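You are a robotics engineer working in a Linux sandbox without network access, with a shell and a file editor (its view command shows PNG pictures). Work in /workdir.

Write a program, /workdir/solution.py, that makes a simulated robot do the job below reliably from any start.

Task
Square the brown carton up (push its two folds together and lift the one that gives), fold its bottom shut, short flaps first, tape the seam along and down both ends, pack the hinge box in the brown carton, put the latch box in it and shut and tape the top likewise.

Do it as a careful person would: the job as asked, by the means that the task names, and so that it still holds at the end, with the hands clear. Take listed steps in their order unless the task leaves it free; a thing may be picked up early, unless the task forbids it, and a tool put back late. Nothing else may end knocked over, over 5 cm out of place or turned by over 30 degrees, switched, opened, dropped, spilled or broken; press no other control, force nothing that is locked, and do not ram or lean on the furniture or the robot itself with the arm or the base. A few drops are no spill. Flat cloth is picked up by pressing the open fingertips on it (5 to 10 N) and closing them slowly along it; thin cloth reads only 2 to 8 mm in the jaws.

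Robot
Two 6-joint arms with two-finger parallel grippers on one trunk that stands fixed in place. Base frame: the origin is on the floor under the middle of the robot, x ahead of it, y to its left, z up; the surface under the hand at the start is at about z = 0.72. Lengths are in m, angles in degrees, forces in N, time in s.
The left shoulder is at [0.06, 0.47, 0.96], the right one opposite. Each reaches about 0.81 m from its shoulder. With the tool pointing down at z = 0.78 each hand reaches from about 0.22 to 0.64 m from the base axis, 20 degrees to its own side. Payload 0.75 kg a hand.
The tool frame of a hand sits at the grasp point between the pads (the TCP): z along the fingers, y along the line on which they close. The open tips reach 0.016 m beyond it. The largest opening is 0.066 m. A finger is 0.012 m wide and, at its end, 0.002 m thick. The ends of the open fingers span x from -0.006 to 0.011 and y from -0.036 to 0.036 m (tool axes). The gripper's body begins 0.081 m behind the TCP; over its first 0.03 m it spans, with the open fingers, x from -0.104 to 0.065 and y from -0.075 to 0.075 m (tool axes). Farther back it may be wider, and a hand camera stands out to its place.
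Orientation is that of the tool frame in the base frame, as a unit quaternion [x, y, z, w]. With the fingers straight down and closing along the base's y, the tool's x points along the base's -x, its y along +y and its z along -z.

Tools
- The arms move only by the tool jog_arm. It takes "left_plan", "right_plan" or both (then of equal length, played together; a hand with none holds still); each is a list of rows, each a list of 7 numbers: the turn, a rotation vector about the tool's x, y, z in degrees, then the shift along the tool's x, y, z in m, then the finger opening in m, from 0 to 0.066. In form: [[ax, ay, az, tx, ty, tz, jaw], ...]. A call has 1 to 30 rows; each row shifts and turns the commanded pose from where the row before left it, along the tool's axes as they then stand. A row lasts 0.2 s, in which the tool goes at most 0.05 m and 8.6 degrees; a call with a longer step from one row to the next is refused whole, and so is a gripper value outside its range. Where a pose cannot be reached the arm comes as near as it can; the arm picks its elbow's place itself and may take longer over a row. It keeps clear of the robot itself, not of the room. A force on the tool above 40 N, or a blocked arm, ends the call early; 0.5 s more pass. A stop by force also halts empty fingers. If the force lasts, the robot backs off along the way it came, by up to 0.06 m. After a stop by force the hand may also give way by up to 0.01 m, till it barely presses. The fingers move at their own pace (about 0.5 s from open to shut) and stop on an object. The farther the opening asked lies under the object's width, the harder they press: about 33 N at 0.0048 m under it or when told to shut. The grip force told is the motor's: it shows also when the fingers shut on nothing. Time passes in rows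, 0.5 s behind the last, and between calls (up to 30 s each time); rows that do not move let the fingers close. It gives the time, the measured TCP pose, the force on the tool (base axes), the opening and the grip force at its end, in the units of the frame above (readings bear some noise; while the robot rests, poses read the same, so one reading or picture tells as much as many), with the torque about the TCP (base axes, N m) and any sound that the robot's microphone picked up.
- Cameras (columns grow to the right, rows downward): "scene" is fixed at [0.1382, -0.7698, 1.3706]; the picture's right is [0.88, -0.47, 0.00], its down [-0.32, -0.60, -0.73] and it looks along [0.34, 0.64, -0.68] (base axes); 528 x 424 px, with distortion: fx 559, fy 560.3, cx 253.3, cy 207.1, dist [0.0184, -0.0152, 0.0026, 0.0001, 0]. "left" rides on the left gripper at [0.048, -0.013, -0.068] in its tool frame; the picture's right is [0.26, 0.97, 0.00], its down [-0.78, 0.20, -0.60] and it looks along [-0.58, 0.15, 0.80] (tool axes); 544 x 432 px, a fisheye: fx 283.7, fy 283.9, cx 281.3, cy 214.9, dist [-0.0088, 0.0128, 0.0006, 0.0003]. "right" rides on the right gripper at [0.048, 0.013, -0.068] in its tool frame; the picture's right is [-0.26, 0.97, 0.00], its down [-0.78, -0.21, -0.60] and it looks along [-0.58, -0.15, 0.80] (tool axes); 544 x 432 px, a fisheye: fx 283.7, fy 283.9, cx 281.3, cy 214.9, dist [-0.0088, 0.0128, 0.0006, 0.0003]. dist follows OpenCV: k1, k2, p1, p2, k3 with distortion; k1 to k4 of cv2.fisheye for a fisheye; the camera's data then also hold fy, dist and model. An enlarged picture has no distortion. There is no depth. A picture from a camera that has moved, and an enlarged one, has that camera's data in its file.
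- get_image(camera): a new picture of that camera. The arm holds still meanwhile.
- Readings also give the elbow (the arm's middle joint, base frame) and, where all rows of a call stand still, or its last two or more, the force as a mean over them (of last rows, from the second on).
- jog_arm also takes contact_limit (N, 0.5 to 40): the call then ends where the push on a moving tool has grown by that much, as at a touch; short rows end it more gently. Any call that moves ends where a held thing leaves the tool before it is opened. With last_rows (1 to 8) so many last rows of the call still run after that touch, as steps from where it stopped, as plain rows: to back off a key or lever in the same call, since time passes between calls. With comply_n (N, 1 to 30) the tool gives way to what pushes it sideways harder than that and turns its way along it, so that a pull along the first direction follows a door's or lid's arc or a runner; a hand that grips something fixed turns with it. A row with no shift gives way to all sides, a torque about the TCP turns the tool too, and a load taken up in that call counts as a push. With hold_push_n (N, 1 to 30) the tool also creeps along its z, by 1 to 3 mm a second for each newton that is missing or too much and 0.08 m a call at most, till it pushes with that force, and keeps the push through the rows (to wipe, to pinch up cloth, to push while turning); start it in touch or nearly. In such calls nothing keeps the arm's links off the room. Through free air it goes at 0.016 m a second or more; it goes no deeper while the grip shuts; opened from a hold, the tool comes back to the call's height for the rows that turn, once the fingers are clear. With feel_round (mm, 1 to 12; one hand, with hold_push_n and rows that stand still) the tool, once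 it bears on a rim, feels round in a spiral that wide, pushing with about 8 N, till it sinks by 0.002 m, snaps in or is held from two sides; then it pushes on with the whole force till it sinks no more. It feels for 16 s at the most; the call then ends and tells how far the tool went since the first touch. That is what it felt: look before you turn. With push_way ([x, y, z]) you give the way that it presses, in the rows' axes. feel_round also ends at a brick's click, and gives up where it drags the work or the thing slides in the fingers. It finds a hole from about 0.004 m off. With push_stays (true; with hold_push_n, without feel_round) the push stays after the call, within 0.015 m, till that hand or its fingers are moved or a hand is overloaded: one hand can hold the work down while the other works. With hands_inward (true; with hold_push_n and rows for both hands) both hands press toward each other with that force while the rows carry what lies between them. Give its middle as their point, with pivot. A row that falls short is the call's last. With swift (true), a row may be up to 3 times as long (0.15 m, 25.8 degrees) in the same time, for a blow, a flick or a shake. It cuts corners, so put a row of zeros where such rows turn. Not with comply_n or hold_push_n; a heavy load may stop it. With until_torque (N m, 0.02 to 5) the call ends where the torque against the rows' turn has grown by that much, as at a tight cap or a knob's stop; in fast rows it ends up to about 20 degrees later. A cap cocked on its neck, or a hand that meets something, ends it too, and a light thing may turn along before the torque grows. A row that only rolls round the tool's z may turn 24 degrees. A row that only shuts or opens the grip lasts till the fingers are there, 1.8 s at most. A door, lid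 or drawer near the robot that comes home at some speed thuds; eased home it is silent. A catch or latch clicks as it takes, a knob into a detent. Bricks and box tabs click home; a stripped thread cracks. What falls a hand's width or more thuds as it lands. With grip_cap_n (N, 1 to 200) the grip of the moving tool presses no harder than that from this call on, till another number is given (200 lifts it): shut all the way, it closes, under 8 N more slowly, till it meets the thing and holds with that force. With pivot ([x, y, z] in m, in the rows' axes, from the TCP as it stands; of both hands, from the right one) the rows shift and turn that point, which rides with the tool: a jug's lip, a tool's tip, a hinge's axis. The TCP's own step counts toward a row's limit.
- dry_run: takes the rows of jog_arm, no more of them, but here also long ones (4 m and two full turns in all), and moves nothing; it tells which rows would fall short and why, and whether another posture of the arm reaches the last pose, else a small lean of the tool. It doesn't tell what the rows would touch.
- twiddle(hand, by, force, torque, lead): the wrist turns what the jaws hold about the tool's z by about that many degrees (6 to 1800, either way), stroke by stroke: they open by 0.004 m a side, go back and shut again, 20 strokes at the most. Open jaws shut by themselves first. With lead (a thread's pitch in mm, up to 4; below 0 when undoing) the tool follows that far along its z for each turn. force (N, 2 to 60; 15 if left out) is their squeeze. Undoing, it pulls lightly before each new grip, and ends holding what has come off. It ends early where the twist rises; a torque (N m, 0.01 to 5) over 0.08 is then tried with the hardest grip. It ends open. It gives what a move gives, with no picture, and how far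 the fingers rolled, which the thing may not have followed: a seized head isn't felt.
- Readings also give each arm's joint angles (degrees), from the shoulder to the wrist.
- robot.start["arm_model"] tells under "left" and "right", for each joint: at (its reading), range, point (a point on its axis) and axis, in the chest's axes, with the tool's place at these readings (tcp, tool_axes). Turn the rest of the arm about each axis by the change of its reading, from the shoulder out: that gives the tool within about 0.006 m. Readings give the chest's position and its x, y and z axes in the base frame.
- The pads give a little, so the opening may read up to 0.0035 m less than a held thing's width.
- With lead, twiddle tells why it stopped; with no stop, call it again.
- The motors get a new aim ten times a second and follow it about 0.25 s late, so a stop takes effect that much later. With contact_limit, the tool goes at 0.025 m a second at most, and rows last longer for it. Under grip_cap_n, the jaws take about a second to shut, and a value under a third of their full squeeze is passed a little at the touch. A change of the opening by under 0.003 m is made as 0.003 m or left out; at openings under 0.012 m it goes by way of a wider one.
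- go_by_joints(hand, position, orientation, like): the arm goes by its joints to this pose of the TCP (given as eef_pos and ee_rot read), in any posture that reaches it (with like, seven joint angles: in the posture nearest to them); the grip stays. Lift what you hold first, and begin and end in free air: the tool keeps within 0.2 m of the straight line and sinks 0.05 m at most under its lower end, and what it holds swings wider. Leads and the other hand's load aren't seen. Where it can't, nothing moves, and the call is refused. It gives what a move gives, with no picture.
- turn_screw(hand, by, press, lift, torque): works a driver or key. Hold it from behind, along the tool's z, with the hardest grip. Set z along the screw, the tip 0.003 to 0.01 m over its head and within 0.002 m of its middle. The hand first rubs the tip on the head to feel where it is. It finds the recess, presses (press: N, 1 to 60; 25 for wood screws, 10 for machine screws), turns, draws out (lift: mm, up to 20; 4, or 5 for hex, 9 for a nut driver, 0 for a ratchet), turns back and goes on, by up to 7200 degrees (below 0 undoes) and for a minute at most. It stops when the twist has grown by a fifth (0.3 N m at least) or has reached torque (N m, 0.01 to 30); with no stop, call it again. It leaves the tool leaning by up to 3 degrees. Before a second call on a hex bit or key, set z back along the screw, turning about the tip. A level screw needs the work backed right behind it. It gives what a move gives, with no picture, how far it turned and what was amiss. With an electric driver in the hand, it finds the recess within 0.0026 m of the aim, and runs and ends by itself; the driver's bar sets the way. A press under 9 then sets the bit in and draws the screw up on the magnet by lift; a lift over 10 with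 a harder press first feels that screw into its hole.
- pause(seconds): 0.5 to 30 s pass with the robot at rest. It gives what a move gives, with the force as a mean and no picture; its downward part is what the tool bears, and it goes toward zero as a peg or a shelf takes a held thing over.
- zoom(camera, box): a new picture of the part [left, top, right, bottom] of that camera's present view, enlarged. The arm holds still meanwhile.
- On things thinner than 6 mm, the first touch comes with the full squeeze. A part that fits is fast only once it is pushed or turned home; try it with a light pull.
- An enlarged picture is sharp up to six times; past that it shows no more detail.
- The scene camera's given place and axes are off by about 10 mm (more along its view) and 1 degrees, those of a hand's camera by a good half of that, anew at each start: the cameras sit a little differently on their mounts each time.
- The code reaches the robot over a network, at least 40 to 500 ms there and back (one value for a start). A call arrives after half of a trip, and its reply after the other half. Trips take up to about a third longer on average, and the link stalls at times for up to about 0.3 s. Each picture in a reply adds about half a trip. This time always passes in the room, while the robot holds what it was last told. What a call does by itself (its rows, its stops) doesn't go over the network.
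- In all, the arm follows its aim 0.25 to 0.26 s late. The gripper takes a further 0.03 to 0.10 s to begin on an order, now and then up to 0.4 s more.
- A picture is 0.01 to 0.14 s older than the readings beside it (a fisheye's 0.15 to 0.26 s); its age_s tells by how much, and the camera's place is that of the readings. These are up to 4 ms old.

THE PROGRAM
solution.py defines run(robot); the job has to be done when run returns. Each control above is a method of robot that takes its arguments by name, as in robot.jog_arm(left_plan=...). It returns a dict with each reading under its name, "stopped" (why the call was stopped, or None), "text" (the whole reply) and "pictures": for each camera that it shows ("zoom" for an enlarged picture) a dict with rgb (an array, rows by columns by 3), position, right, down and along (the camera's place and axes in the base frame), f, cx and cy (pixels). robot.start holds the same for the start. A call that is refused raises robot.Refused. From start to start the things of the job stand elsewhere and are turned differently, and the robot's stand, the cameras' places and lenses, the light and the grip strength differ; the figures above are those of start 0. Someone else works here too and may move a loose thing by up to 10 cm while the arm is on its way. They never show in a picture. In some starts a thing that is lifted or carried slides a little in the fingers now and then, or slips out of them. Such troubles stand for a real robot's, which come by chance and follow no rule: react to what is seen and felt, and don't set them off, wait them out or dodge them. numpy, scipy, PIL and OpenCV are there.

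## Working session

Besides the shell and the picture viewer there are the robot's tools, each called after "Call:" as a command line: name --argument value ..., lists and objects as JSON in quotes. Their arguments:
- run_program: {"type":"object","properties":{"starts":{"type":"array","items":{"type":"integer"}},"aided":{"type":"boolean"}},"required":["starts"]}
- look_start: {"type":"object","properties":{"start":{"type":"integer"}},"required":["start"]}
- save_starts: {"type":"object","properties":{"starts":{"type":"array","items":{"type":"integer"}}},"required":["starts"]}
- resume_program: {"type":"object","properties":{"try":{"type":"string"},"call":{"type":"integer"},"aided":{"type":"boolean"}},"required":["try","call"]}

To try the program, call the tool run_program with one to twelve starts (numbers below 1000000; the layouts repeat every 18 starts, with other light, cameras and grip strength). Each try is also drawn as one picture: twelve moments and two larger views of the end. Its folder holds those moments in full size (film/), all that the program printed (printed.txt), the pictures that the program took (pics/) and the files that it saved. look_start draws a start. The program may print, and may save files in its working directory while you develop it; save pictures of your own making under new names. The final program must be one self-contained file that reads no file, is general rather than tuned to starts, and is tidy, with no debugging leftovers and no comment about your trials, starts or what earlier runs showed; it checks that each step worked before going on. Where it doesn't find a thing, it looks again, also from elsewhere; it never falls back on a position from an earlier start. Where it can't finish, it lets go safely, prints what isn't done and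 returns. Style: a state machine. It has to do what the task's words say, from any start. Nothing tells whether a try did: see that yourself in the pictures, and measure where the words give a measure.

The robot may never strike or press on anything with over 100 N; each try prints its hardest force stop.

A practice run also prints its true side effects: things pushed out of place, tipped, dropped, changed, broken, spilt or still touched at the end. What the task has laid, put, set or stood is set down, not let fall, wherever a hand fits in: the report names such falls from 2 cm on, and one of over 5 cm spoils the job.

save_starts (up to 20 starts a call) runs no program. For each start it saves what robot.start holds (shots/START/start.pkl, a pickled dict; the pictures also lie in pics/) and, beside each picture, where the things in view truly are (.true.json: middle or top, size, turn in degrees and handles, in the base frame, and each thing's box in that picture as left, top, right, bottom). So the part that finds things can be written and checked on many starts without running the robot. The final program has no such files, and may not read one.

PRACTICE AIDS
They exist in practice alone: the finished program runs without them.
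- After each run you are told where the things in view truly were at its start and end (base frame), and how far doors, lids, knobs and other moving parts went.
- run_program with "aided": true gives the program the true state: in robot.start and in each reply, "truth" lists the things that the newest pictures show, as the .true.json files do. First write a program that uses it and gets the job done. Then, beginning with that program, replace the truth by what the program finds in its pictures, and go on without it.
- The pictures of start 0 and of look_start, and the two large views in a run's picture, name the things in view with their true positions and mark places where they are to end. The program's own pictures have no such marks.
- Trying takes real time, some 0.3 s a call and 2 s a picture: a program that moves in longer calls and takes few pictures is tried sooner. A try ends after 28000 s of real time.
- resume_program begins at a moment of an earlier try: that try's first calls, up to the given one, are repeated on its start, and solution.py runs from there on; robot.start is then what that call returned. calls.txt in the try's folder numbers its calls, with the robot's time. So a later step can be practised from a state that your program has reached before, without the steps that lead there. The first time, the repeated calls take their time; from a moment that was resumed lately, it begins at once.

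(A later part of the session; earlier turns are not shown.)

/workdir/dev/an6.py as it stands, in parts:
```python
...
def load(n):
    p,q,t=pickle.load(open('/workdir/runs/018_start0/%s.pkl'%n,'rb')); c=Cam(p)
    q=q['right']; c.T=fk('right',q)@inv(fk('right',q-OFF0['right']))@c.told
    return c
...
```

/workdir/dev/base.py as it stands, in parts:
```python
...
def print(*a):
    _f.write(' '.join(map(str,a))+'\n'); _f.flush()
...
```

```bash
cd /workdir; ls; ls dev; cat dev/kin.py dev/base.py dev/cart.py dev/gunlib.py; cat dev/mk.sh dev/last.sh
```

```text
__pycache__
dev
mont.py
pics
runs
shots
solution.py
start0
an1.py
an2.py
an3.py
an4.py
an5.py
an6.py
base.py
cam.py
cart.py
e1.py
e10.py
e2.py
e3.py
e4.py
e5.py
e6.py
e7.py
e8.py
e9.py
geo.py
gunlib.py
kin.py
last.sh
lay.py
lib.py
log.txt
mk.sh
poses.pkl
tour.py
x1.py
x2.py
x3.py
x4.py
import math
import numpy as np
from scipy.spatial.transform import Rotation as Rot

def unit(v):
    v = np.asarray(v, float)
    return v / np.linalg.norm(v)

def rot(axis, deg):
    return Rot.from_rotvec(unit(axis) * np.radians(deg)).as_matrix()

def rx(d):
    c, s = math.cos(math.radians(d)), math.sin(math.radians(d))
    return np.array([[1, 0, 0], [0, c, -s], [0, s, c]])

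def ry(d):
    c, s = math.cos(math.radians(d)), math.sin(math.radians(d))
    return np.array([[c, 0, s], [0, 1, 0], [-s, 0, c]])

def rz(d):
    c, s = math.cos(math.radians(d)), math.sin(math.radians(d))
    return np.array([[c, -s, 0], [s, c, 0], [0, 0, 1]])

def pose(p, R=np.eye(3)):
    T = np.eye(4); T[:3, :3] = R; T[:3, 3] = p
    return T

def inv(T):
    return pose(-T[:3, :3].T @ T[:3, 3], T[:3, :3].T)

def apply(T, p):
    return np.asarray(p, float) @ T[:3, :3].T + T[:3, 3]

def rotvec(R):
    return Rot.from_matrix(R).as_rotvec(degrees=True)

def aim(z, y):
    """Tool axes with the fingers along z and closing as nearly along y as can be."""
    z = unit(z); x = unit(np.cross(y, z))
    return np.column_stack([x, np.cross(z, x), z])

DOWN = aim([0, 0, -1], [0, 1, 0])
SIDE = {'left': 1, 'right': -1}
LIM = np.array([[-175, 175], [-104, 70], [2, 178], [-175, 175], [-105, 126], [-175, 175]], float)
UPPER, FORE, HAND, KNEE = 0.30594, 0.3, 0.1997, 11.31
TOOL0 = np.array([[0, 0, 1], [0, 1, 0], [-1, 0, 0]], float)

def chain(hand, q):
    """Frames after each of the six joints, and the tool pose."""
    s = SIDE[hand]
    T = pose([0.06, 0.47 * s, 0.96], rz(-s * q[0])); F = [T]
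    T = T @ pose([0, 0, 0], ry(q[1])); F.append(T)
    T = T @ pose([0.06, 0, 0.3], ry(q[2] - 90)); F.append(T)
    T = T @ pose([0.2, 0, 0], rx(-s * q[3])); F.append(T)
    T = T @ pose([0.1, 0, 0], ry(q[4])); F.append(T)
    T = T @ pose([0.1047, 0, 0], rx(-s * q[5])); F.append(T)
    return F, T @ pose([HAND - 0.1047, 0, 0], TOOL0)

def fk(hand, q):
    return chain(hand, q)[1]

def wrap(a):
    return (a + 180.0) % 360.0 - 180.0

def ik(hand, T, near=None):
    """Joint angles (elbow up) for a tool pose, with the wrist as near as can be to the given angles."""
    s = SIDE[hand]
    w = T[:3, 3] - HAND * T[:3, 2] - [0.06, 0.47 * s, 0.96]
    head = np.degrees(np.arctan2(w[1], w[0])); r = np.hypot(w[0], w[1]); d = np.linalg.norm(w)
    if d > UPPER + FORE - 1e-4: return None
    a = np.degrees(np.arccos((UPPER**2 + d * d - FORE**2) / (2 * UPPER * d)))
    b = np.degrees(np.arccos((UPPER**2 + FORE**2 - d * d) / (2 * UPPER * FORE)))
    q2 = np.degrees(np.arctan2(r, w[2])) - a - KNEE
    q3 = 180 - b + KNEE
    M = (rz(head) @ ry(q2 + q3 - 90)).T @ T[:3, :3] @ TOOL0.T
    a5 = np.degrees(np.arccos(np.clip(M[0, 0], -1, 1)))
    a4 = np.degrees(np.arctan2(M[1, 0], -M[2, 0])); a6 = np.degrees(np.arctan2(M[0, 1], M[0, 2]))
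    q = np.array([-s * head, q2, q3, -s * a4, a5, -s * a6])
    if near is None: return q
    both = [near + wrap(v - near) for v in (q, q * [1, 1, 1, 1, -1, 1] + [0, 0, 0, 180, 0, 180])]
    return min(both, key=lambda v: np.abs(v - near).sum())
import pickle, cv2, json
np.set_printoptions(precision=4, suppress=True, linewidth=160)
_f=open('log.txt','a')
def print(*a):
    _f.write(' '.join(map(str,a))+'\n'); _f.flush()
def lead(h, q, drag):
    """How far the command must lie from the joint angles q, against sag and friction."""
    F, T = chain(h, q); hand = apply(T, [0, 0, -0.1]); elbow, wrist = F[2][:3, 3], F[4][:3, 3]
    arm = lambda j, k, p: np.cross(p - F[j][:3, 3], [0, 0, -1.0]) @ F[j][:3, k]
    load = np.array([0, 10 * arm(1, 1, hand) + 7 * arm(1, 1, elbow) + 8 * arm(1, 1, wrist), 10 * arm(2, 1, hand) + 5 * arm(2, 1, wrist),
                     -SIDE[h] * 10 * arm(3, 0, hand), 10 * arm(4, 1, hand), 0])
    return drag * ([0.155, 0.45, 0.29, 0.125, 0.25, 0.19] + np.abs(load) * [0, 0.075, 0.027, 0.125, 0, 0]) - load * [0, 0.08, -0.03, 0.2, 0.16, 0]
def at(p, R, local=(0, 0, 0.016)):
    return pose(np.array(p, float) - R @ np.array(local, float), R)
def shift(T, d): return pose(T[:3, 3] + d, T[:3, :3])
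def blend(a, b, t):
    w = Rot.from_matrix(a[:3, :3].T @ b[:3, :3]).as_rotvec()
    return pose(a[:3, 3] + (b[:3, 3] - a[:3, 3]) * t, a[:3, :3] @ Rot.from_rotvec(w * t).as_matrix())
def apart(a, b):
    return np.linalg.norm(b[:3, 3] - a[:3, 3]), np.linalg.norm(rotvec(a[:3, :3].T @ b[:3, :3]))
class Bot:
    def __init__(s, robot, off=None):
        s.robot = robot; s.r = robot.start; s.log = []; s.n = 0
        s.off = {h: np.array(off[h]) if off else np.zeros(6) for h in SIDE}
        s.cmd = {h: shift(s.read(h), [0, 0, 0.0025]) for h in SIDE}
        s.goal = {h: s.q(h) for h in SIDE}
        s.drag = {h: np.zeros(6) for h in SIDE}
        s.jaw = {h: float(np.clip(s.r[h + '_finger_gap'], 0, 0.066)) for h in SIDE}
        s.truth = {}; s.note(s.r)
    def restore(s, run, n):
        L = pickle.load(open(f'/workdir/runs/{run}/state.pkl', 'rb'))
        s.cmd, s.goal, s.drag, s.jaw, r = L[n]; s.n = n
        if 'left_eef_pos' not in s.r: s.r = r
        s.states = {k: v for k, v in L.items() if k <= n}
    states = {}
    def keep(s):
        s.states[s.n] = pickle.loads(pickle.dumps((s.cmd, s.goal, s.drag, s.jaw, {k: v for k, v in s.r.items() if k not in ('pictures', 'truth')})))
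        pickle.dump(s.states, open('state.pkl', 'wb'))
    def note(s, r):
        s.seen = set()
        for t in r.get('truth', []) or []: s.truth[t['name']] = t; s.seen.add(t['name'])
    def call(s, name, **kw):
        r = getattr(s.robot, name)(**kw); s.n += 1
        s.log.append((name, kw, {k: v for k, v in r.items() if k != 'pictures'}, {h: s.cmd[h].copy() for h in SIDE}))
        if 'left_eef_pos' in r: s.r = r
        s.note(r); s.keep()
        return r
    def dump(s): pickle.dump(s.log, open('log.pkl', 'wb'))
    def read(s, h): return pose(s.r[h + '_eef_pos'], Rot.from_quat(s.r[h + '_ee_rot']).as_matrix())
    def q(s, h): return ik(h, s.read(h), np.delete(s.r[h + '_joint angles'], 2)) + s.off[h]
    def meas(s, h): return fk(h, s.q(h))
    def aim(s, h): return fk(h, s.goal[h])
    def force(s, h): return np.array(s.r[h + '_wrist_force'])
    def show(s, tag, hands=('left', 'right')):
        for h in hands:
            M = s.meas(h); C = s.aim(h)
            print(f"[{s.n}] {tag} {h[0]} p{M[:3,3]} d{np.round((M[:3,3]-C[:3,3])*1000,1)} dr{np.round(rotvec(M[:3,:3]@C[:3,:3].T),1)} F{s.force(h)} T{s.r[h+'_ft_torque']} gap {s.r[h+'_finger_gap']} g {s.r[h+'_grasp_force']} q{s.q(h).round(0)}", (s.r['stopped'] or '')[:90])
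        extra = [l for l in s.r['text'].split('\n') if not l.startswith(('clock', 'left_', 'right_', 'chest', 'right joints', 'left joints', 'stops so far', 'stopped in'))]
        if extra: print('    ', extra)
    def carton(s, tag=''):
        t = s.truth; o = f'[{s.n}] {tag} '
        g = lambda n: ('%.0f' % t[n]['now'] + ('' if n in s.seen else '?')) if n in t else '-'
        if 'brown carton' in t: c = t['brown carton']; o += f"c{c['centre']}{'' if 'brown carton' in s.seen else '?'} yaw {c['yaw']} tilt {c['tilt']} "
        o += 'wall ' + ' '.join(g('brown carton %s wall' % w) for w in ('left', 'right', 'back'))
        for e in ('bottom', 'top'):
            o += ' | %s LRFB ' % e + ' '.join(g('brown carton %s %s flap' % (w, e)) for w in ('left', 'right', 'front', 'back'))
        print('    ', o)
    def go(s, left=None, right=None, step=0.03, turn=7.0, jaw=None, hold=0, joints=False, free=False, **kw):
        """Each hand runs through its list of poses (or joint angles); both lists are played together."""
        paths = {h: ([p] if isinstance(p, np.ndarray) else list(p)) for h, p in (('left', left), ('right', right)) if p is not None}
        if jaw:
            for h in jaw: paths.setdefault(h, [s.goal[h]])
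            s.jaw.update(jaw)
        seq = {h: [s.goal[h]] for h in paths}
        for i in range(max(len(p) for p in paths.values())):
            way = {}
            for h, p in paths.items():
                a, b = seq[h][-1], p[min(i, len(p) - 1)]
                if b.ndim == 2 and joints: b = ik(h, b, a)
                if b.ndim == 1: way[h] = lambda t, h=h, a=a, b=b: a + (b - a) * t
                else: way[h] = lambda t, h=h, a=fk(h, a), b=b: ik(h, blend(a, b, t), seq[h][-1])
            k = 1
            for h in way:
                P = [fk(h, way[h](t)) for t in np.linspace(0, 1, 7)]
                d = np.array([apart(a, b) for a, b in zip(P, P[1:])]).max(0) * 6
                k = max(k, int(np.ceil(max(d[0] / step, d[1] / turn) - 1e-6)))
            for j in range(1, k + 1):
                for h in way: seq[h].append(way[h](j / k))
        for h in seq:
            seq[h] += [seq[h][-1]] * hold
            Q = np.array(seq[h])
            if (Q < LIM[:, 0]).any() or (Q > LIM[:, 1]).any(): print('!! limit', h, Q.min(0).round(), Q.max(0).round())
        m = len(next(iter(seq.values()))) - 1
        for i in range(0, m, 30):
            plan = {}
            for h, Q in seq.items():
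                rows = []
                for a, b in zip(Q[i:i + 30], Q[i + 1:i + 31]):
                    s.drag[h] = np.clip(s.drag[h] + (b - a) / 0.25, -1, 1)
                    C = fk(h, b - s.off[h] + lead(h, b, s.drag[h]))
                    d, w = apart(s.cmd[h], C); C = blend(s.cmd[h], C, min(1, 0.049 / max(d, 1e-9), 8.5 / max(w, 1e-9)))
                    D = inv(s.cmd[h]) @ C; s.cmd[h] = C; s.goal[h] = b
                    rows.append([*map(float, rotvec(D[:3, :3])), *map(float, D[:3, 3]), float(s.jaw[h])])
                plan[h + '_plan'] = rows
            r = s.call('jog_arm', **plan, **kw)
            if r['stopped']:
                for h in seq: s.cmd[h] = s.read(h); s.goal[h] = s.q(h); s.drag[h] = np.zeros(6)
                break
        if 'hold_push_n' in kw or 'comply_n' in kw:
            for h in seq: s.goal[h] = s.q(h); s.cmd[h] = fk(h, s.goal[h] - s.off[h] + lead(h, s.goal[h], s.drag[h]))
        elif free and not r['stopped']:
            for h in seq: s.cmd[h] = blend(s.cmd[h], fk(h, s.q(h) - s.off[h] + lead(h, s.q(h), s.drag[h])), 0.6)
        s.keep()
        return r
    def pic(s, cam, name=None, box=None):
        r = s.call('zoom', camera=cam, box=[int(v) for v in box]) if box is not None else s.call('get_image', camera=cam)
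        p = r['pictures']['zoom' if box is not None else cam]
        if name:
            cv2.imwrite(name + '.png', p['rgb'][:, :, ::-1])
            pickle.dump((p, {h: s.q(h) for h in SIDE}, r.get('truth')), open(name + '.pkl', 'wb'))
        return p
OFF0={'left':[0.55,0.76,-0.96,-2.36,1.49,-1.82],'right':[1.22,-0.01,0.62,-3.03,-1.77,-5.37]}
OFF0={'left':[0.55,0.76,-0.96,-2.36,1.49,-1.82],'right':[1.22,-0.01,0.62,-3.03,-1.77,-5.37]}
def mount(h):
    s = SIDE[h]; u, _, v = np.linalg.svd(np.column_stack([[0.26 * s, 0.97, 0], [-0.78, 0.205 * s, -0.6], [-0.58, 0.15 * s, 0.8]]))
    return pose([0.048, -0.013 * s, -0.068], u @ v)
def view(h, target, R, dist):
    """tool pose with axes R whose camera looks at the target from that far"""
    C = pose([0, 0, 0], R) @ mount(h)
    return pose(np.array(target) - dist * C[:3, 2] - C[:3, 3], R)
A2,B2,HS,HL,FL=0.1115,0.0765,0.042,0.0455,0.076
def cart(b):
    """true carton frame: x to the left wall, y to the back wall, z to the top; origin in the middle"""
    t=b.truth; P=[];Q=[]
    def add(n,k,p):
        if n in b.seen and k in t[n]: P.append(p); Q.append(t[n][k])
    add('brown carton','centre',[0,-B2,0])
    for w,p in (('left',[A2,0]),('right',[-A2,0]),('back',[0,B2]),('front',[0,-B2])):
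        add('brown carton %s wall'%w,'centre',p+[0])
        h=HS if w in('left','right') else HL
        add('brown carton %s top flap'%w,'pivot',p+[h]); add('brown carton %s bottom flap'%w,'pivot',p+[-h])
    P=np.array(P,float);Q=np.array(Q,float)
    R=Rot.align_vectors(Q-Q.mean(0),P-P.mean(0))[0].as_matrix()
    return pose(Q.mean(0)-R@P.mean(0),R)
def csay(b,tag=''):
    T=cart(b); t=b.truth
    g = lambda n: ('%.0f' % t[n]['now'] + ('' if n in b.seen else '?')) if n in t else '-'
    print(f"[{b.n}] {tag} c{T[:3,3].round(3)} head {np.degrees(np.arctan2(T[1,0],T[0,0])):.1f} up{T[2,:3].round(2)} wall {g('brown carton left wall')}",*[' %s %s'%(e[0],' '.join(g('brown carton %s %s flap' % (w, e)) for w in ('left', 'right', 'front', 'back'))) for e in ('bottom','top')],'FL',b.force('left').round(0),'FR',b.force('right').round(0),(b.r['stopped'] or '')[:60],[l[:150] for l in b.r['text'].split('\n') if not l.startswith(('clock', 'left_', 'right_', 'chest', 'right joints', 'left joints', 'stops so far', 'stopped in'))] or '')
    return T
def tip(b,h): return apply(b.meas(h),[0,0,0.016])
def squeeze(c,head,phi,tau,s,half,flip=True):
    B=rz(head); a=B[:,0]*s
    d=B@rx(phi)@[0,0,1]; z=-a*np.cos(np.radians(tau))-d*np.sin(np.radians(tau))
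    R=aim(z,np.cross(a,d))
    if (R[:,0]@d>0)!=flip: R=R@rz(180)
    return at(np.array(c)+a*half,R,[0.011 if flip else -0.006,0,0.016])
ROLLER=np.array([0.1415,-0.0505,0.0]); UP=np.array([0,0,1.0])
def gun_at(p,t,g):
    t=unit(t); c,s=np.cos(np.radians(g)),np.sin(np.radians(g))
    x=-c*UP-s*t; y=-c*t+s*UP
    return at(p,np.column_stack([x,y,np.cross(x,y)]),ROLLER)
HG=at([-0.032,-0.017,-0.008],ry(-30)@DOWN)
def gunsay(b,tag,H=HG):
    t=b.truth.get('red tape gun'); E=b.meas('right')@inv(H)
    print(b.n,tag,'roller',apply(E,ROLLER),'err mm c',np.round((t['centre']-E[:3,3])*1000),'h',np.round((t['handles'][0]-apply(E,[-0.093,-0.017,0]))*1000),'gap',b.r['right_finger_gap'],'F',b.force('right'),b.r['right_ft_torque'],b.r['stopped'] or '',[l for l in b.r['text'].split('\n') if not l.startswith(('clock', 'left_', 'right_', 'chest', 'right joints', 'left joints', 'stops so far', 'stopped in'))] or '')
#!/bin/bash
# mk.sh exp.py : build solution.py from the library and one experiment
cd /workdir/dev; cat kin.py base.py "$@" > ../solution.py; python3 -m py_compile ../solution.py
#!/bin/bash
# last.sh [cols width] : print log of the newest run and make a montage of its saved pictures
d=$(ls -d /workdir/runs/* | tail -1); echo $d; cut -c1-${CUT:-230} $d/log.txt | tail -${TAIL:-70}; tail -5 $d/printed.txt | cut -c1-300
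rm -f /workdir/pics/m.png; f=$(ls $d/v*.png 2>/dev/null); [ -n "$f" ] && python3 /workdir/mont.py /workdir/pics/m.png ${1:-3} ${2:-528} $f; true
```

```bash
cd /workdir; cat dev/geo.py dev/cam.py dev/lib.py dev/lay.py; cat dev/x4.py; python3 -c "
import json
d=json.load(open('shots/0/pics/000_scene.true.json'))
print(json.dumps(d)[:7000])"
```

```text
from lib import *
def boxpts(lo,hi,n=3):
    g=np.stack(np.meshgrid(*[np.linspace(a,b,max(2,int((b-a)/0.02)+2)) for a,b in zip(lo,hi)],indexing='ij'),-1).reshape(-1,3)
    return g[(np.isclose(g,lo)|np.isclose(g,hi)).any(1)]
def handpts(jaw,skip=0.0):
    P=[]
    for d in np.arange(skip,0.098,0.008):
        w=0.002+0.33*d; x0,x1=-0.006-0.22*d,0.011+0.18*d
        for s in (1,-1):
            for x in (x0,x1):
                for y in (jaw/2,jaw/2+w): P.append([x,s*y,0.016-d])
    body=np.vstack([boxpts([-0.03,-0.075,-0.111],[0.02,0.075,-0.081]),boxpts([-0.104,-0.021,-0.13],[-0.03,0.021,-0.084]),boxpts([0.03,-0.03,-0.09],[0.065,0.03,-0.06]),boxpts([-0.035,-0.03,-0.22],[0.03,0.03,-0.111])])
    return np.array(P),body
def armpts(h,q):
    F,T=chain(h,q); e,w=F[2][:3,3],F[4][:3,3]
    return e+(w-e)*np.linspace(0,1,11)[:,None]   # radius 0.035
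def sdbox(P,T,half):
    d=np.abs(apply(inv(T),P))-half
    return (np.linalg.norm(np.maximum(d,0),axis=1)+np.minimum(d.max(1),0)).min()
PLATE=(pose([-0.1,0,0.775]),np.array([0.29,0.62,0.055]))
TABLE=(pose([0.4,0,0.62]),np.array([1,1,0.1]))
def slack(h,T,near=None):
    q=ik(h,T,near)
    if q is None: return None,-99
    w=np.linalg.norm(T[:3,3]-HAND*T[:3,2]-[0.06,0.47*SIDE[h],0.96])
    return q,min(np.minimum(q-LIM[:,0],LIM[:,1]-q).min(),(0.606-w)*500)
exec(open('/workdir/dev/base.py').read().split('class Bot')[0].replace("def print","def _p").replace("_f=open('log.txt','a')",""))
exec(open('/workdir/dev/cart.py').read())
def track(h,Ts,branch=1):
    q=ik(h,Ts[0])
    if q is None: return None
    if branch<0: q=wrap(q*[1,1,1,1,-1,1]+[0,0,0,180,0,180])
    Q=[q]
    for T in Ts[1:]:
        q=ik(h,T,Q[-1])
        if q is None: return None
        Q.append(q)
    return np.array(Q)
def rate(h,Ts,Q,jaw=0.03):
    if Q is None: return 'unreachable'
    f,bd=handpts(jaw); P=np.vstack([apply(T,np.vstack([f,bd])) for T in Ts]); A=np.vstack([armpts(h,q) for q in Q])
    w=max(np.linalg.norm(T[:3,3]-HAND*T[:3,2]-[0.06,0.47*SIDE[h],0.96]) for T in Ts)
    return f"{Q[0].round().astype(int)}->{Q[-1].round().astype(int)} lim {np.minimum(Q-LIM[:,0],LIM[:,1]-Q).min():.0f} reach {w:.3f} q5min {abs(Q[:,4]).min():.0f} plate {min(sdbox(P,*PLATE),sdbox(A,*PLATE)-0.035):.3f} zmin {P[:,2].min():.3f}"
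class Cam:
    """A picture with its camera: world points to pixels and back."""
    def __init__(s, p, T=None):
        s.rgb = p.get('rgb'); s.f = p['f']; s.fy = p.get('fy', p['f']); s.cx = p['cx']; s.cy = p['cy']
        s.model = p.get('model', 'plain'); s.k = np.asarray(p.get('dist', np.zeros(5)), float)
        u, _, v = np.linalg.svd(np.column_stack([p['right'], p['down'], p['along']]))
        s.told = pose(p['position'], u @ v)
        s.T = s.told if T is None else T
    def pix(s, P, T=None):
        T = s.T if T is None else T
        c = (np.asarray(P, float) - T[:3, 3]) @ T[:3, :3]
        x, y, z = c[..., 0], c[..., 1], c[..., 2]; k = s.k
        if s.model == 'fisheye':
            r = np.maximum(np.hypot(x, y), 1e-9); t = np.arctan2(r, z); t2 = t * t
            d = t * (1 + t2 * (k[0] + t2 * (k[1] + t2 * (k[2] + t2 * k[3])))) / r
            x, y = x * d, y * d
        else:
            z = np.maximum(z, 1e-3); x, y = x / z, y / z
            if s.model == 'radial':
                r2 = np.minimum(x * x + y * y, 1.5); d = 1 + r2 * (k[0] + r2 * (k[1] + r2 * k[4]))
                x, y = x * d + 2 * k[2] * x * y + k[3] * (r2 + 2 * x * x), y * d + k[2] * (r2 + 2 * y * y) + 2 * k[3] * x * y
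        return np.stack([s.f * x + s.cx, s.fy * y + s.cy], -1)
    def ray(s, uv):
        uv = np.asarray(uv, float); k = s.k
        x, y = (uv[..., 0] - s.cx) / s.f, (uv[..., 1] - s.cy) / s.fy
        if s.model == 'fisheye':
            d = np.maximum(np.hypot(x, y), 1e-9); t = d.copy()
            for _ in range(6):
                t2 = t * t; t = d / (1 + t2 * (k[0] + t2 * (k[1] + t2 * (k[2] + t2 * k[3]))))
            c = np.stack([x / d * np.sin(t), y / d * np.sin(t), np.cos(t)], -1)
        else:
            if s.model == 'radial':
                x0, y0 = x, y
                for _ in range(5):
                    r2 = x * x + y * y; d = 1 + r2 * (k[0] + r2 * (k[1] + r2 * k[4]))
                    x, y = (x0 - 2 * k[2] * x * y - k[3] * (r2 + 2 * x * x)) / d, (y0 - k[2] * (r2 + 2 * y * y) - 2 * k[3] * x * y) / d
            c = np.stack([x, y, np.ones_like(x)], -1); c = c / np.linalg.norm(c, axis=-1, keepdims=True)
        return c @ s.T[:3, :3].T
    def on_level(s, uv, z):
        d = s.ray(uv); o = s.T[:3, 3]
        return o + d * ((z - o[2]) / np.minimum(d[..., 2], -1e-3))[..., None]

def nudge(T, d):
    """The pose T shifted by d[:3] (m) and turned by d[3:] (degrees), both in base axes."""
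    return pose(T[:3, 3] + d[:3], Rot.from_rotvec(d[3:6], degrees=True).as_matrix() @ T[:3, :3])
import json,pickle,cv2,glob,sys,itertools
exec(open('/workdir/dev/kin.py').read()); exec(open('/workdir/dev/cam.py').read())
np.set_printoptions(precision=4,suppress=True,linewidth=170)
def loadcam(f):
    p=json.load(open(f[:-4]+'.json')); p['rgb']=cv2.imread(f)[:,:,::-1].copy(); return Cam(p)
def corners(c,size,yaw):
    return np.array(c)+np.array(list(itertools.product([-.5,.5],repeat=3)))*size@rz(yaw).T
import json,glob,numpy as np,cv2
from lib import *
L={}
for s in range(18):
    d={}
    for f in glob.glob(f'/workdir/shots/{s}/pics/*.true.json'):
        j=json.load(open(f)); j=j if isinstance(j,list) else j.get('things',j)
        for t in j: d[t['name']]=t
    L[s]=d
if __name__=='__main__':
    S=400; im=np.full((3*330,6*320,3),255,np.uint8)
    for s,d in L.items():
        o=np.array([s%6*320+130,s//6*330+320])
        px=lambda P: (o+np.stack([-P[...,1]*S*0.62,-P[...,0]*S*0.62*1.0],-1)).astype(np.int32)
        def rect(c,yaw,a,b,col): cv2.polylines(im,[px(apply(pose([c[0],c[1],0],rz(yaw)),np.array([[a,b,0],[a,-b,0],[-a,-b,0],[-a,b,0]])/2))],True,col,1)
        out=f'{s}: '
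        for n,t in d.items():
            if 'carton' in n and n!='brown carton': continue
            if n=='brown carton':
                c=apply(pose(t['centre'],rz(t['yaw'])),[0.075,0,0]); rect(c,t['yaw'],0.37,0.243,(0,100,200)); out+=f"C({c[0]:.2f},{c[1]:.2f},{t['yaw']:.0f}) "
            elif 'size' in t and 'yaw' in t:
                rect(t['centre'],t['yaw'],t['size'][0],t['size'][1],(200,0,0) if 'hinge' in n else (0,180,180) if 'latch' in n else (0,0,255) if 'gun' in n else (100,100,100)); c=t['centre']; out+=f"{n[:7]}({c[0]:.2f},{c[1]:.2f},{t['yaw']:.0f}) "
        for y in (0.47,-0.47): cv2.circle(im,tuple(px(np.array([0.06,y]))),10,(0,0,0))
        cv2.line(im,tuple(px(np.array([0.19,0.5]))),tuple(px(np.array([0.19,-0.7]))),(0,0,0))
        cv2.putText(im,str(s),tuple(o-[100,250]),0,0.6,(0,0,0)); print(out)
    cv2.imwrite('/workdir/pics/m.png',im)
exec(open('x3.py').read().split("def model")[0])
def model(x,LV,Sg):
    L=LV[:,:,2]*10; L[:,1]+=LV[:,1,0]*x[0]+LV[:,1,1]*x[1]; L[:,2]+=LV[:,2,1]*x[2]; L[:,0]=0; L[:,5]=LV[:,5,3]*10
    return L*x[4:10]-Sg*(x[10:16]+x[16:22]*abs(L)),L
def res(x):
    R=[]
    for i,(hand,G,Q,dq,LV,T) in enumerate(sets):
        e=x[23+6*i:29+6*i]; p0=np.array([0.33,0.1*SIDE[hand],1.0])
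        E=pose(p0+e[:3]*1e-3,Rot.from_rotvec(e[3:6],degrees=True).as_matrix())@pose(-p0)
        for t,q in zip(T,Q-model(x,LV,np.sign(dq))[0]):
            A=E@t; B=fk(hand,q); R.append(np.r_[(B[:3,3]-A[:3,3])*1000,rotvec(B[:3,:3]@A[:3,:3].T)*3])
    return np.array(R)
x0=np.r_[7,8,5,0,[0.1]*6,[0.2]*6,[0.03]*6,0,np.zeros(24)]
x=least_squares(lambda x:np.r_[res(x).ravel(),(x[:4]-x0[:4])*0.3,(x[4:23]-x0[4:23])*5],x0,loss='soft_l1',f_scale=1,max_nfev=15).x
print('m',x[:4],x[22],'\nsag',x[4:10],'\nf0',x[10:16],'\nf1',x[16:22],'\nE',x[23:].reshape(4,6).round(2))
R=res(x); dq=np.vstack([s[3] for s in sets]); small=abs(dq).max(1)<3.1
print('small',R[small].std(0),'big',R[~small].std(0))
d=pickle.load(open('/workdir/shots/0/start.pkl','rb'))
for h in SIDE:
    M=pose(d[h+'_eef_pos'],Rot.from_quat(d[h+'_ee_rot']).as_matrix()); q=ik(h,M)
    C=fk(h,q-model(x,levers(h,q)[None],np.zeros((1,6)))[0][0]); print(h,(C[:3,3]-M[:3,3])*1000,rotvec(C[:3,:3]@M[:3,:3].T))
{"time_s": 0.0, "things": [{"name": "brown carton", "centre": [0.32, -0.135, 0.722], "size": [0.22, 0.091, 0.004], "yaw": -90.0, "tilt": 0, "foot_top_z": [0.72, 0.723]}, {"name": "hinge box", "centre": [0.394, 0.201, 0.734], "size": [0.09, 0.048, 0.028], "yaw": -170.0, "tilt": 0, "foot_top_z": [0.72, 0.748], "box": [108, 74, 160, 111]}, {"name": "brown carton inside", "top": [0.28, -0.135, 0.798], "size": [0.208, 0.138], "yaw": -90.0}, {"name": "latch box", "centre": [0.444, 0.1, 0.737], "size": [0.115, 0.045, 0.034], "yaw": 175.0, "tilt": 0, "foot_top_z": [0.72, 0.754], "box": [144, 90, 208, 130]}, {"name": "brown carton left wall", "centre": [0.32, -0.1, 0.728], "moves": "turns", "axis": [-1.0, 0.0, 0.0], "pivot": [0.32, -0.175, 0.729], "now": 2.0, "shut_open": [90.0, 0.0], "box": [116, 163, 196, 231]}, {"name": "brown carton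 left top flap", "centre": [0.4, -0.1, 0.728], "handles": [[0.43, -0.1, 0.728]], "moves": "turns", "axis": [0.0, 1.0, -0.03], "pivot": [0.362, -0.1, 0.728], "now": 0.0, "shut_open": [90.0, 0.0], "box": [163, 151, 238, 212]}, {"name": "brown carton left bottom flap", "centre": [0.24, -0.1, 0.728], "handles": [[0.21, -0.124, 0.729]], "moves": "turns", "axis": [0.0, -1.0, 0.03], "pivot": [0.278, -0.1, 0.728], "now": 0.0, "shut_open": [90.0, 0.0], "box": [73, 179, 147, 249]}, {"name": "brown carton front top flap", "centre": [0.404, -0.135, 0.722], "handles": [[0.434, -0.135, 0.722]], "moves": "turns", "axis": [0.0, -1.0, 0.0], "pivot": [0.366, -0.135, 0.722], "now": 0.0, "shut_open": [90.0, 0.0], "box": [199, 152, 239, 213]}, {"name": "brown carton front bottom flap", "centre": [0.236, -0.135, 0.722], "handles": [[0.206, -0.099, 0.722]], "moves": "turns", "axis": [0.0, 1.0, 0.0], "pivot": [0.274, -0.135, 0.722], "now": 0.0, "shut_open": [90.0, 0.0], "box": [72, 194, 144, 286]}, {"name": "brown carton back wall", "centre": [0.32, -0.285, 0.731], "moves": "turns", "axis": [-1.0, 0.0, 0.0], "pivot": [0.32, -0.395, 0.729], "now": 178.0, "shut_open": [90.0, 0.0], "box": [144, 211, 268, 342]}, {"name": "brown carton back top flap", "centre": [0.404, -0.285, 0.731], "handles": [[0.434, -0.285, 0.731]], "moves": "turns", "axis": [0.0, 1.0, 0.0], "pivot": [0.366, -0.285, 0.731], "now": 0.0, "shut_open": [90.0, 0.0], "box": [200, 198, 312, 312]}, {"name": "brown carton back bottom flap", "centre": [0.236, -0.285, 0.731], "handles": [[0.206, -0.321, 0.731]], "moves": "turns", "axis": [0.0, -1.0, 0.0], "pivot": [0.274, -0.285, 0.731], "now": 0.0, "shut_open": [90.0, 0.0], "box": [98, 233, 205, 365]}, {"name": "brown carton right wall", "centre": [0.32, -0.32, 0.724], "moves": "turns",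 "axis": [-1.0, 0.0, 0.0], "pivot": [0.32, -0.245, 0.723], "now": 2.0, "shut_open": [90.0, 0.0], "box": [208, 315, 265, 342]}, {"name": "brown carton right top flap", "centre": [0.4, -0.32, 0.724], "handles": [[0.43, -0.32, 0.724]], "moves": "turns", "axis": [0.0, -1.0, 0.03], "pivot": [0.362, -0.32, 0.724], "now": -0.0, "shut_open": [90.0, 0.0], "box": [268, 292, 310, 312]}, {"name": "brown carton right bottom flap", "centre": [0.24, -0.32, 0.724], "handles": [[0.21, -0.296, 0.724]], "moves": "turns", "axis": [0.0, 1.0, -0.03], "pivot": [0.278, -0.32, 0.724], "now": -0.0, "shut_open": [90.0, 0.0], "box": [153, 340, 205, 366]}, {"name": "leaflet", "centre": [0.699, -0.21, 0.853], "size": [0.42, 0.193, 0.265], "yaw": -90.0, "tilt": 0, "foot_top_z": [0.72, 0.985], "box": [272, -15, 530, 266]}]}
```

View /workdir/start0/pics/000_scene.png

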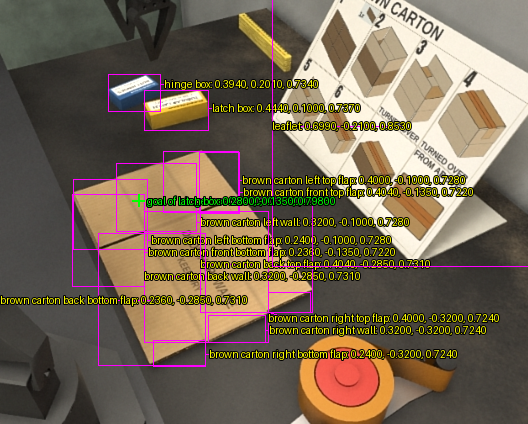

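```bash
cd /workdir; ls pics runs; ls runs/001*/ runs/002*/ | head -60; cat dev/e10.py; cat dev/x1.py | head -80
```

```text
pics:
m.png
m2.png
scenes0.png
scenes1.png

runs:
002_start1
003_start0
004_start0
005_start0
006_start0
007_start0
007_start14
008_start0
009_start0
010_start0
011_start0
012_start0
013_start0
014_start0
015_start0
016_start0
017_start0
018_start0
019_start0
020_start0
021_start0
022_start0
023_start0
024_start0
025_start0
026_start0
027_start0
028_start0
029_start0
030_start0
030_start16
030_start25
031_start0
runs/002_start1/:
pics
def run(robot):
    b = Bot(robot,OFF0); b.restore('016_start0',43); x=0.323
    RR=aim([0,0.8,-1],[0,1,0.8]); RL=aim([0,-0.85,-1],[0,1,-0.85])
    tip=lambda h: apply(b.meas(h),[0,0,0.016])
    A=lambda n: b.truth.get('brown carton '+n,{}).get('now')
    say=lambda t,r: print(b.n,t,tip('right'),tip('left'),b.force('right'),b.force('left'),'wall',A('left wall'),'flap',A('left top flap'),'F',A('front top flap'),'B',A('back top flap'),b.truth['brown carton']['centre'],b.truth['brown carton']['tilt'],r['stopped'] or '')
    b.pic('scene')
    def tool(head,pitch=15):
        z=rz(head)@ry(pitch)@[1,0,0]; R=aim(z,np.cross(z,[0,0,1]))
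        return R if R[2,0]<0 else R@rz(180)
    r=b.go(left=[at([x,0.0,0.73],RL),at([x,0.04,0.82],RL)],step=0.015); say('off',r)
    hinge=np.array([0.327+0.042,-0.021,0.795])
    def P(a,r=0.05): return hinge+rz(-a)@[r,0.0045,0]
    r=b.go(left=at(P(0)+[0,0.04,0.0],tool(-95)),joints=True); say('at',r); b.show('at')
    b.pic('scene','v0')
    for a,h,rad in ((0,-95,.05),(20,-100,.05),(45,-110,.05),(70,-120,.05),(90,-130,.045),(100,-138,.04),(112,-145,.04),(125,-150,.035)):
        r=b.go(left=at(P(a,rad),tool(h)),step=0.008,turn=4); say(a,r)
        if r['stopped']: break
    b.pic('scene','v1'); b.pic('left','v2')
    r=b.call('pause',seconds=5)
    r=b.go(left=b.aim('left')@pose([0,0,-0.07]),step=0.008); say('back',r)
    r=b.go(right=b.aim('right')@pose([0,0,-0.03]),step=0.004); say('free',r)
    r=b.call('pause',seconds=10); say('later',r)
    b.pic('scene','v3'); b.pic('left','v4'); b.carton()
def run(robot):
    b = Bot(robot,OFF0); b.restore('026_start0',59)
    b.pic('scene'); T=csay(b,'start'); c=T[:3,3]; H=np.degrees(np.arctan2(T[1,0],T[0,0])); tau=25
    tp=lambda h: apply(b.meas(h),[0.011,0,0.016])
    def both(W,half,tag,**kw):
        r=b.go(left=[squeeze(c,H,phi,tau,1,half) for c,H,phi in W],right=[squeeze(c,H,phi,tau,-1,half) for c,H,phi in W],**kw)
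        T=csay(b,tag); print('    ',(apply(inv(T),tp('left'))*1000).round(1),(apply(inv(T),tp('right'))*1000).round(1),'span',np.linalg.norm(tp('left')-tp('right')).round(4),tp('left'),tp('right'))
    b.go(left=shift(b.aim('left'),[0,0,0.06]),right=shift(b.aim('right'),[0,-0.03,0.02]))
    both([(c+[0,0,0.03],H,-50)],0.15,'pre',joints=True,jaw={'left':0.06,'right':0.06},free=True)
    both([(c,H,-50)],0.125,'pre',step=0.015,free=True)
    half=0.114; both([(c,H,-50)],half,half,step=0.005)
    K=dict(hands_inward=True,hold_push_n=8)
    both([(c,H,-50)],half,'press',hold=6,**K); print(b.r['text'][-600:])
    b.pic('scene','v0')
    c1=np.array([0.36,-0.13,0.885])
    both([(c+[0,0,0.03],H,-50)],half,'lift',step=0.006,**K)
    both([(c1,H,-50)],half,'lift',step=0.012,**K)
    if b.truth['brown carton']['centre'][2]<0.76: return
    for p in (-50,-20,10):
        both([(c1,H,p+d) for d in range(5,31,5)],half,'turn',**K)
    b.show('t'); b.pic('scene','v2')
    c2=np.array([0.385,-0.12,0.86])
    both([(c1+(c2-c1)*t,H+(120-H)*t,40) for t in np.linspace(0,1,9)[1:]],half,'yawed',**K); b.show('t')
    for z in (0.85,0.845,0.84):
        both([([0.385,-0.12,z],120,40)],half,z,step=0.005,**K)
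    both([([0.385,-0.12,z],120,40)],0.13,'open',step=0.005)
    b.pic('scene','v3')ls: cannot access 'runs/001*/': No such file or directory
```

```bash
cd /workdir; ls runs/003_start0 runs/004_start0 runs/005_start0 runs/006_start0; cat dev/e1.py | head -30; cat dev/e7.py dev/e8.py dev/e9.py | head -150
```

```text
runs/003_start0:
calls.txt
film
film.png
fold_zoom.png
gun2_zoom.png
gun_zoom.png
leaf2_zoom.png
leaf_r.png
leaf_zoom.png
ov_right.png
ovz_zoom.png
pics
printed.txt
sc_scene.png
solution.py

runs/004_start0:
calls.txt
film
film.png
log.pkl
pics
printed.txt
solution.py
tilt.png
touch.png
touchr.png

runs/005_start0:
calls.txt
film
film.png
log.pkl
log.txt
pics
printed.txt
solution.py
v0.png
v1.png
v2.png
v3.png
v4.png
v5.png
v6.png
v7.png

runs/006_start0:
calls.txt
film
film.png
log.pkl
log.txt
pics
printed.txt
solution.py
v0.png
v1.png
v2.png
v3.png
v5.png
def run(robot):
    b = Bot(robot); h='right'
    b.show('start')
    for p in ([0.35,-0.2,0.95],[0.45,-0.2,0.95],[0.45,-0.35,0.95],[0.3,-0.35,0.95],[0.3,-0.35,0.85],[0.3,-0.35,0.95],[0.35,-0.2,0.95]):
        b.go(right=pose(p,DOWN)); b.show('mv',[h])
    for i in range(3):
        b.go(right=b.cmd[h],hold=2); b.show('still',[h])
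    for i in range(6):
        b.go(right=pose([0,0,-0.002])@b.cmd[h]); b.show('small',[h])
    b.go(right=pose([0.32,-0.43,0.80],DOWN),jaw={h:0}); b.show('above',[h])
    for z in (0.76,0.745,0.74,0.735,0.73,0.725,0.72,0.715,0.71):
        b.go(right=pose([0.32,-0.43,z],DOWN),hold=2); b.show('down',[h])
    b.pic('scene','touch',[200,250,400,424])
    b.pic('right','touchr')
    for i in range(2):
        b.go(right=b.cmd[h],hold=2); b.show('still',[h])
    b.go(right=pose([0.32,-0.43,0.80],DOWN)); b.show('above',[h])
    b.go(right=pose([0.32,-0.43,0.70],DOWN),contact_limit=4); b.show('touch',[h])
    b.go(right=b.cmd[h],hold=2); b.show('still',[h])
    b.go(right=pose([0.32,-0.43,0.90],DOWN)); b.show('above',[h])
    # turn and shift together
    b.go(right=pose([0.40,-0.25,0.90],rx(60)@rz(30)@DOWN)); b.show('tilt',[h])
    b.go(right=pose([0.40,-0.25,0.90],rx(90)@rz(90)@DOWN)); b.show('tilt',[h])
    b.pic('scene','tilt')
    b.go(right=pose([0.32,-0.43,0.90],DOWN)); b.show('above',[h])
    b.dump()
def run(robot):
    b = Bot(robot,OFF0)
    b.go(right=[at([0.35,-0.45,0.98],DOWN),at([0.33,-0.56,0.86],DOWN)],joints=True,jaw={'right':0.045},free=True)
    b.pic('right','v0')
    for i,(tilt,x,z) in enumerate([(0,-0.047,-0.006),(0,-0.047,-0.012),(30,-0.032,-0.008),(30,-0.032,-0.014),(40,-0.03,-0.010),(30,-0.036,-0.022)]):
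        t=b.truth['red tape gun']; G=pose(t['centre'],rz(t['yaw'])); H=at([x,-0.017,z],ry(-tilt)@DOWN); T=G@H
        def gun(tag):
            t=b.truth.get('red tape gun'); E=b.meas('right')@inv(H)
            print(b.n,i,tag,t and (t['centre'],t['yaw'],t['tilt'],t['handles']),'exp',E[:3,3],'gap',b.r['right_finger_gap'],b.r['right_grasp_force'],b.force('right'),b.r['right_ft_torque'],b.r['stopped'] or '')
        b.go(right=shift(T,[0,0,0.05]),free=True)
        b.go(right=T,step=0.012)
        b.go(jaw={'right':0.0},hold=4); gun('shut'); b.pic('right','v%d'%i)
        b.go(right=shift(T,[0,0,0.04]),step=0.008); gun('lift')
        b.call('pause',seconds=5); gun('wait')
        b.go(right=shift(T,[0,0,0.001]),step=0.008); b.go(jaw={'right':0.045},hold=3)
        b.go(right=shift(T,[0,0,0.05]),step=0.012)
def run(robot):
    b = Bot(robot,OFF0)
    G=pose([0.354,-0.556,0.749],rz(10)); T=G@HG
    RL=aim([0,-1,-1],[1,0,0]); print(RL)
    if RL[2,0]>0: RL=RL@rz(180)
    print(ik('left',at([0.42,-0.05,0.73],RL),b.goal['left']))
    b.go(right=[at([0.35,-0.45,0.98],DOWN),at([0.33,-0.56,0.86],DOWN)],left=[at([0.40,0.03,0.95],RL),at([0.40,-0.04,0.8],RL)],joints=True,jaw={'right':0.045,'left':0.0},free=True)
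    b.go(right=shift(T,[0,0,0.05]),free=True)
    b.go(right=T,left=at([0.40,-0.045,0.724],RL),step=0.012)
    b.go(jaw={'right':0.0},hold=4); b.pic('right'); gunsay(b,'shut')
    b.go(right=shift(T,[0,0,0.1]),step=0.01); gunsay(b,'lift')
    t=[-0.5,0.87,0]; P0=np.array([0.42,-0.35,0.732+0.012]); P1=P0+0.13*unit(t)
    U=gun_at(P0+[0,0,0.06],t,30)@HG; print(ik('right',U,b.goal['right']),ik('right',U))
    b.go(right=[shift(T,[0.08,0.05,0.22]),U],joints=True,hold=2,step=0.02,turn=5); gunsay(b,'up'); b.show('up')
    b.pic('scene','v0'); b.pic('left','v1'); 
    for dz in (0.02,0.01,0.005,0.002,0.0,-0.002,-0.004):
        b.go(right=gun_at(P0+[0,0,dz],t,30)@HG,step=0.005); gunsay(b,'down%g'%dz)
    b.pic('scene','v2'); b.pic('left','v3')
def run(robot):
    b = Bot(robot,OFF0); b.restore('021_start0',17); b.pic('scene')
    t=unit([-0.5,0.87,0]); P0=np.array([0.42,-0.35,0.732+0.012-0.004])
    box=[130,170,400,386]
    for d in (0.01,0.02,0.04,0.07,0.1,0.13):
        b.go(right=gun_at(P0+d*t,t,30)@HG,step=0.005); gunsay(b,'roll%g'%d)
        if d in(0.04,0.13): b.pic('scene','v%d'%(d*100),box=box) if 0 else b.pic('scene','v0%02d'%(d*100),box=box)
    P=P0+0.13*t
    for g in (10,-10,-25,-35,-42):
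        b.go(right=gun_at(P,t,g)@HG,step=0.01,turn=3); gunsay(b,'tilt%g'%g)
        if g in (-10,-35,-42): b.pic('scene','v1%02d'%abs(g),box=box)
    for dz in (0.01,0.02,0.04):
        b.go(right=gun_at(P+[0,0,dz],t,-42)@HG,step=0.005); gunsay(b,'lift%g'%dz)
    b.pic('scene','v2',box=box); b.carton(); print([ (k,v) for k,v in b.truth.items() if 'carton' not in k and 'box' not in k])
```

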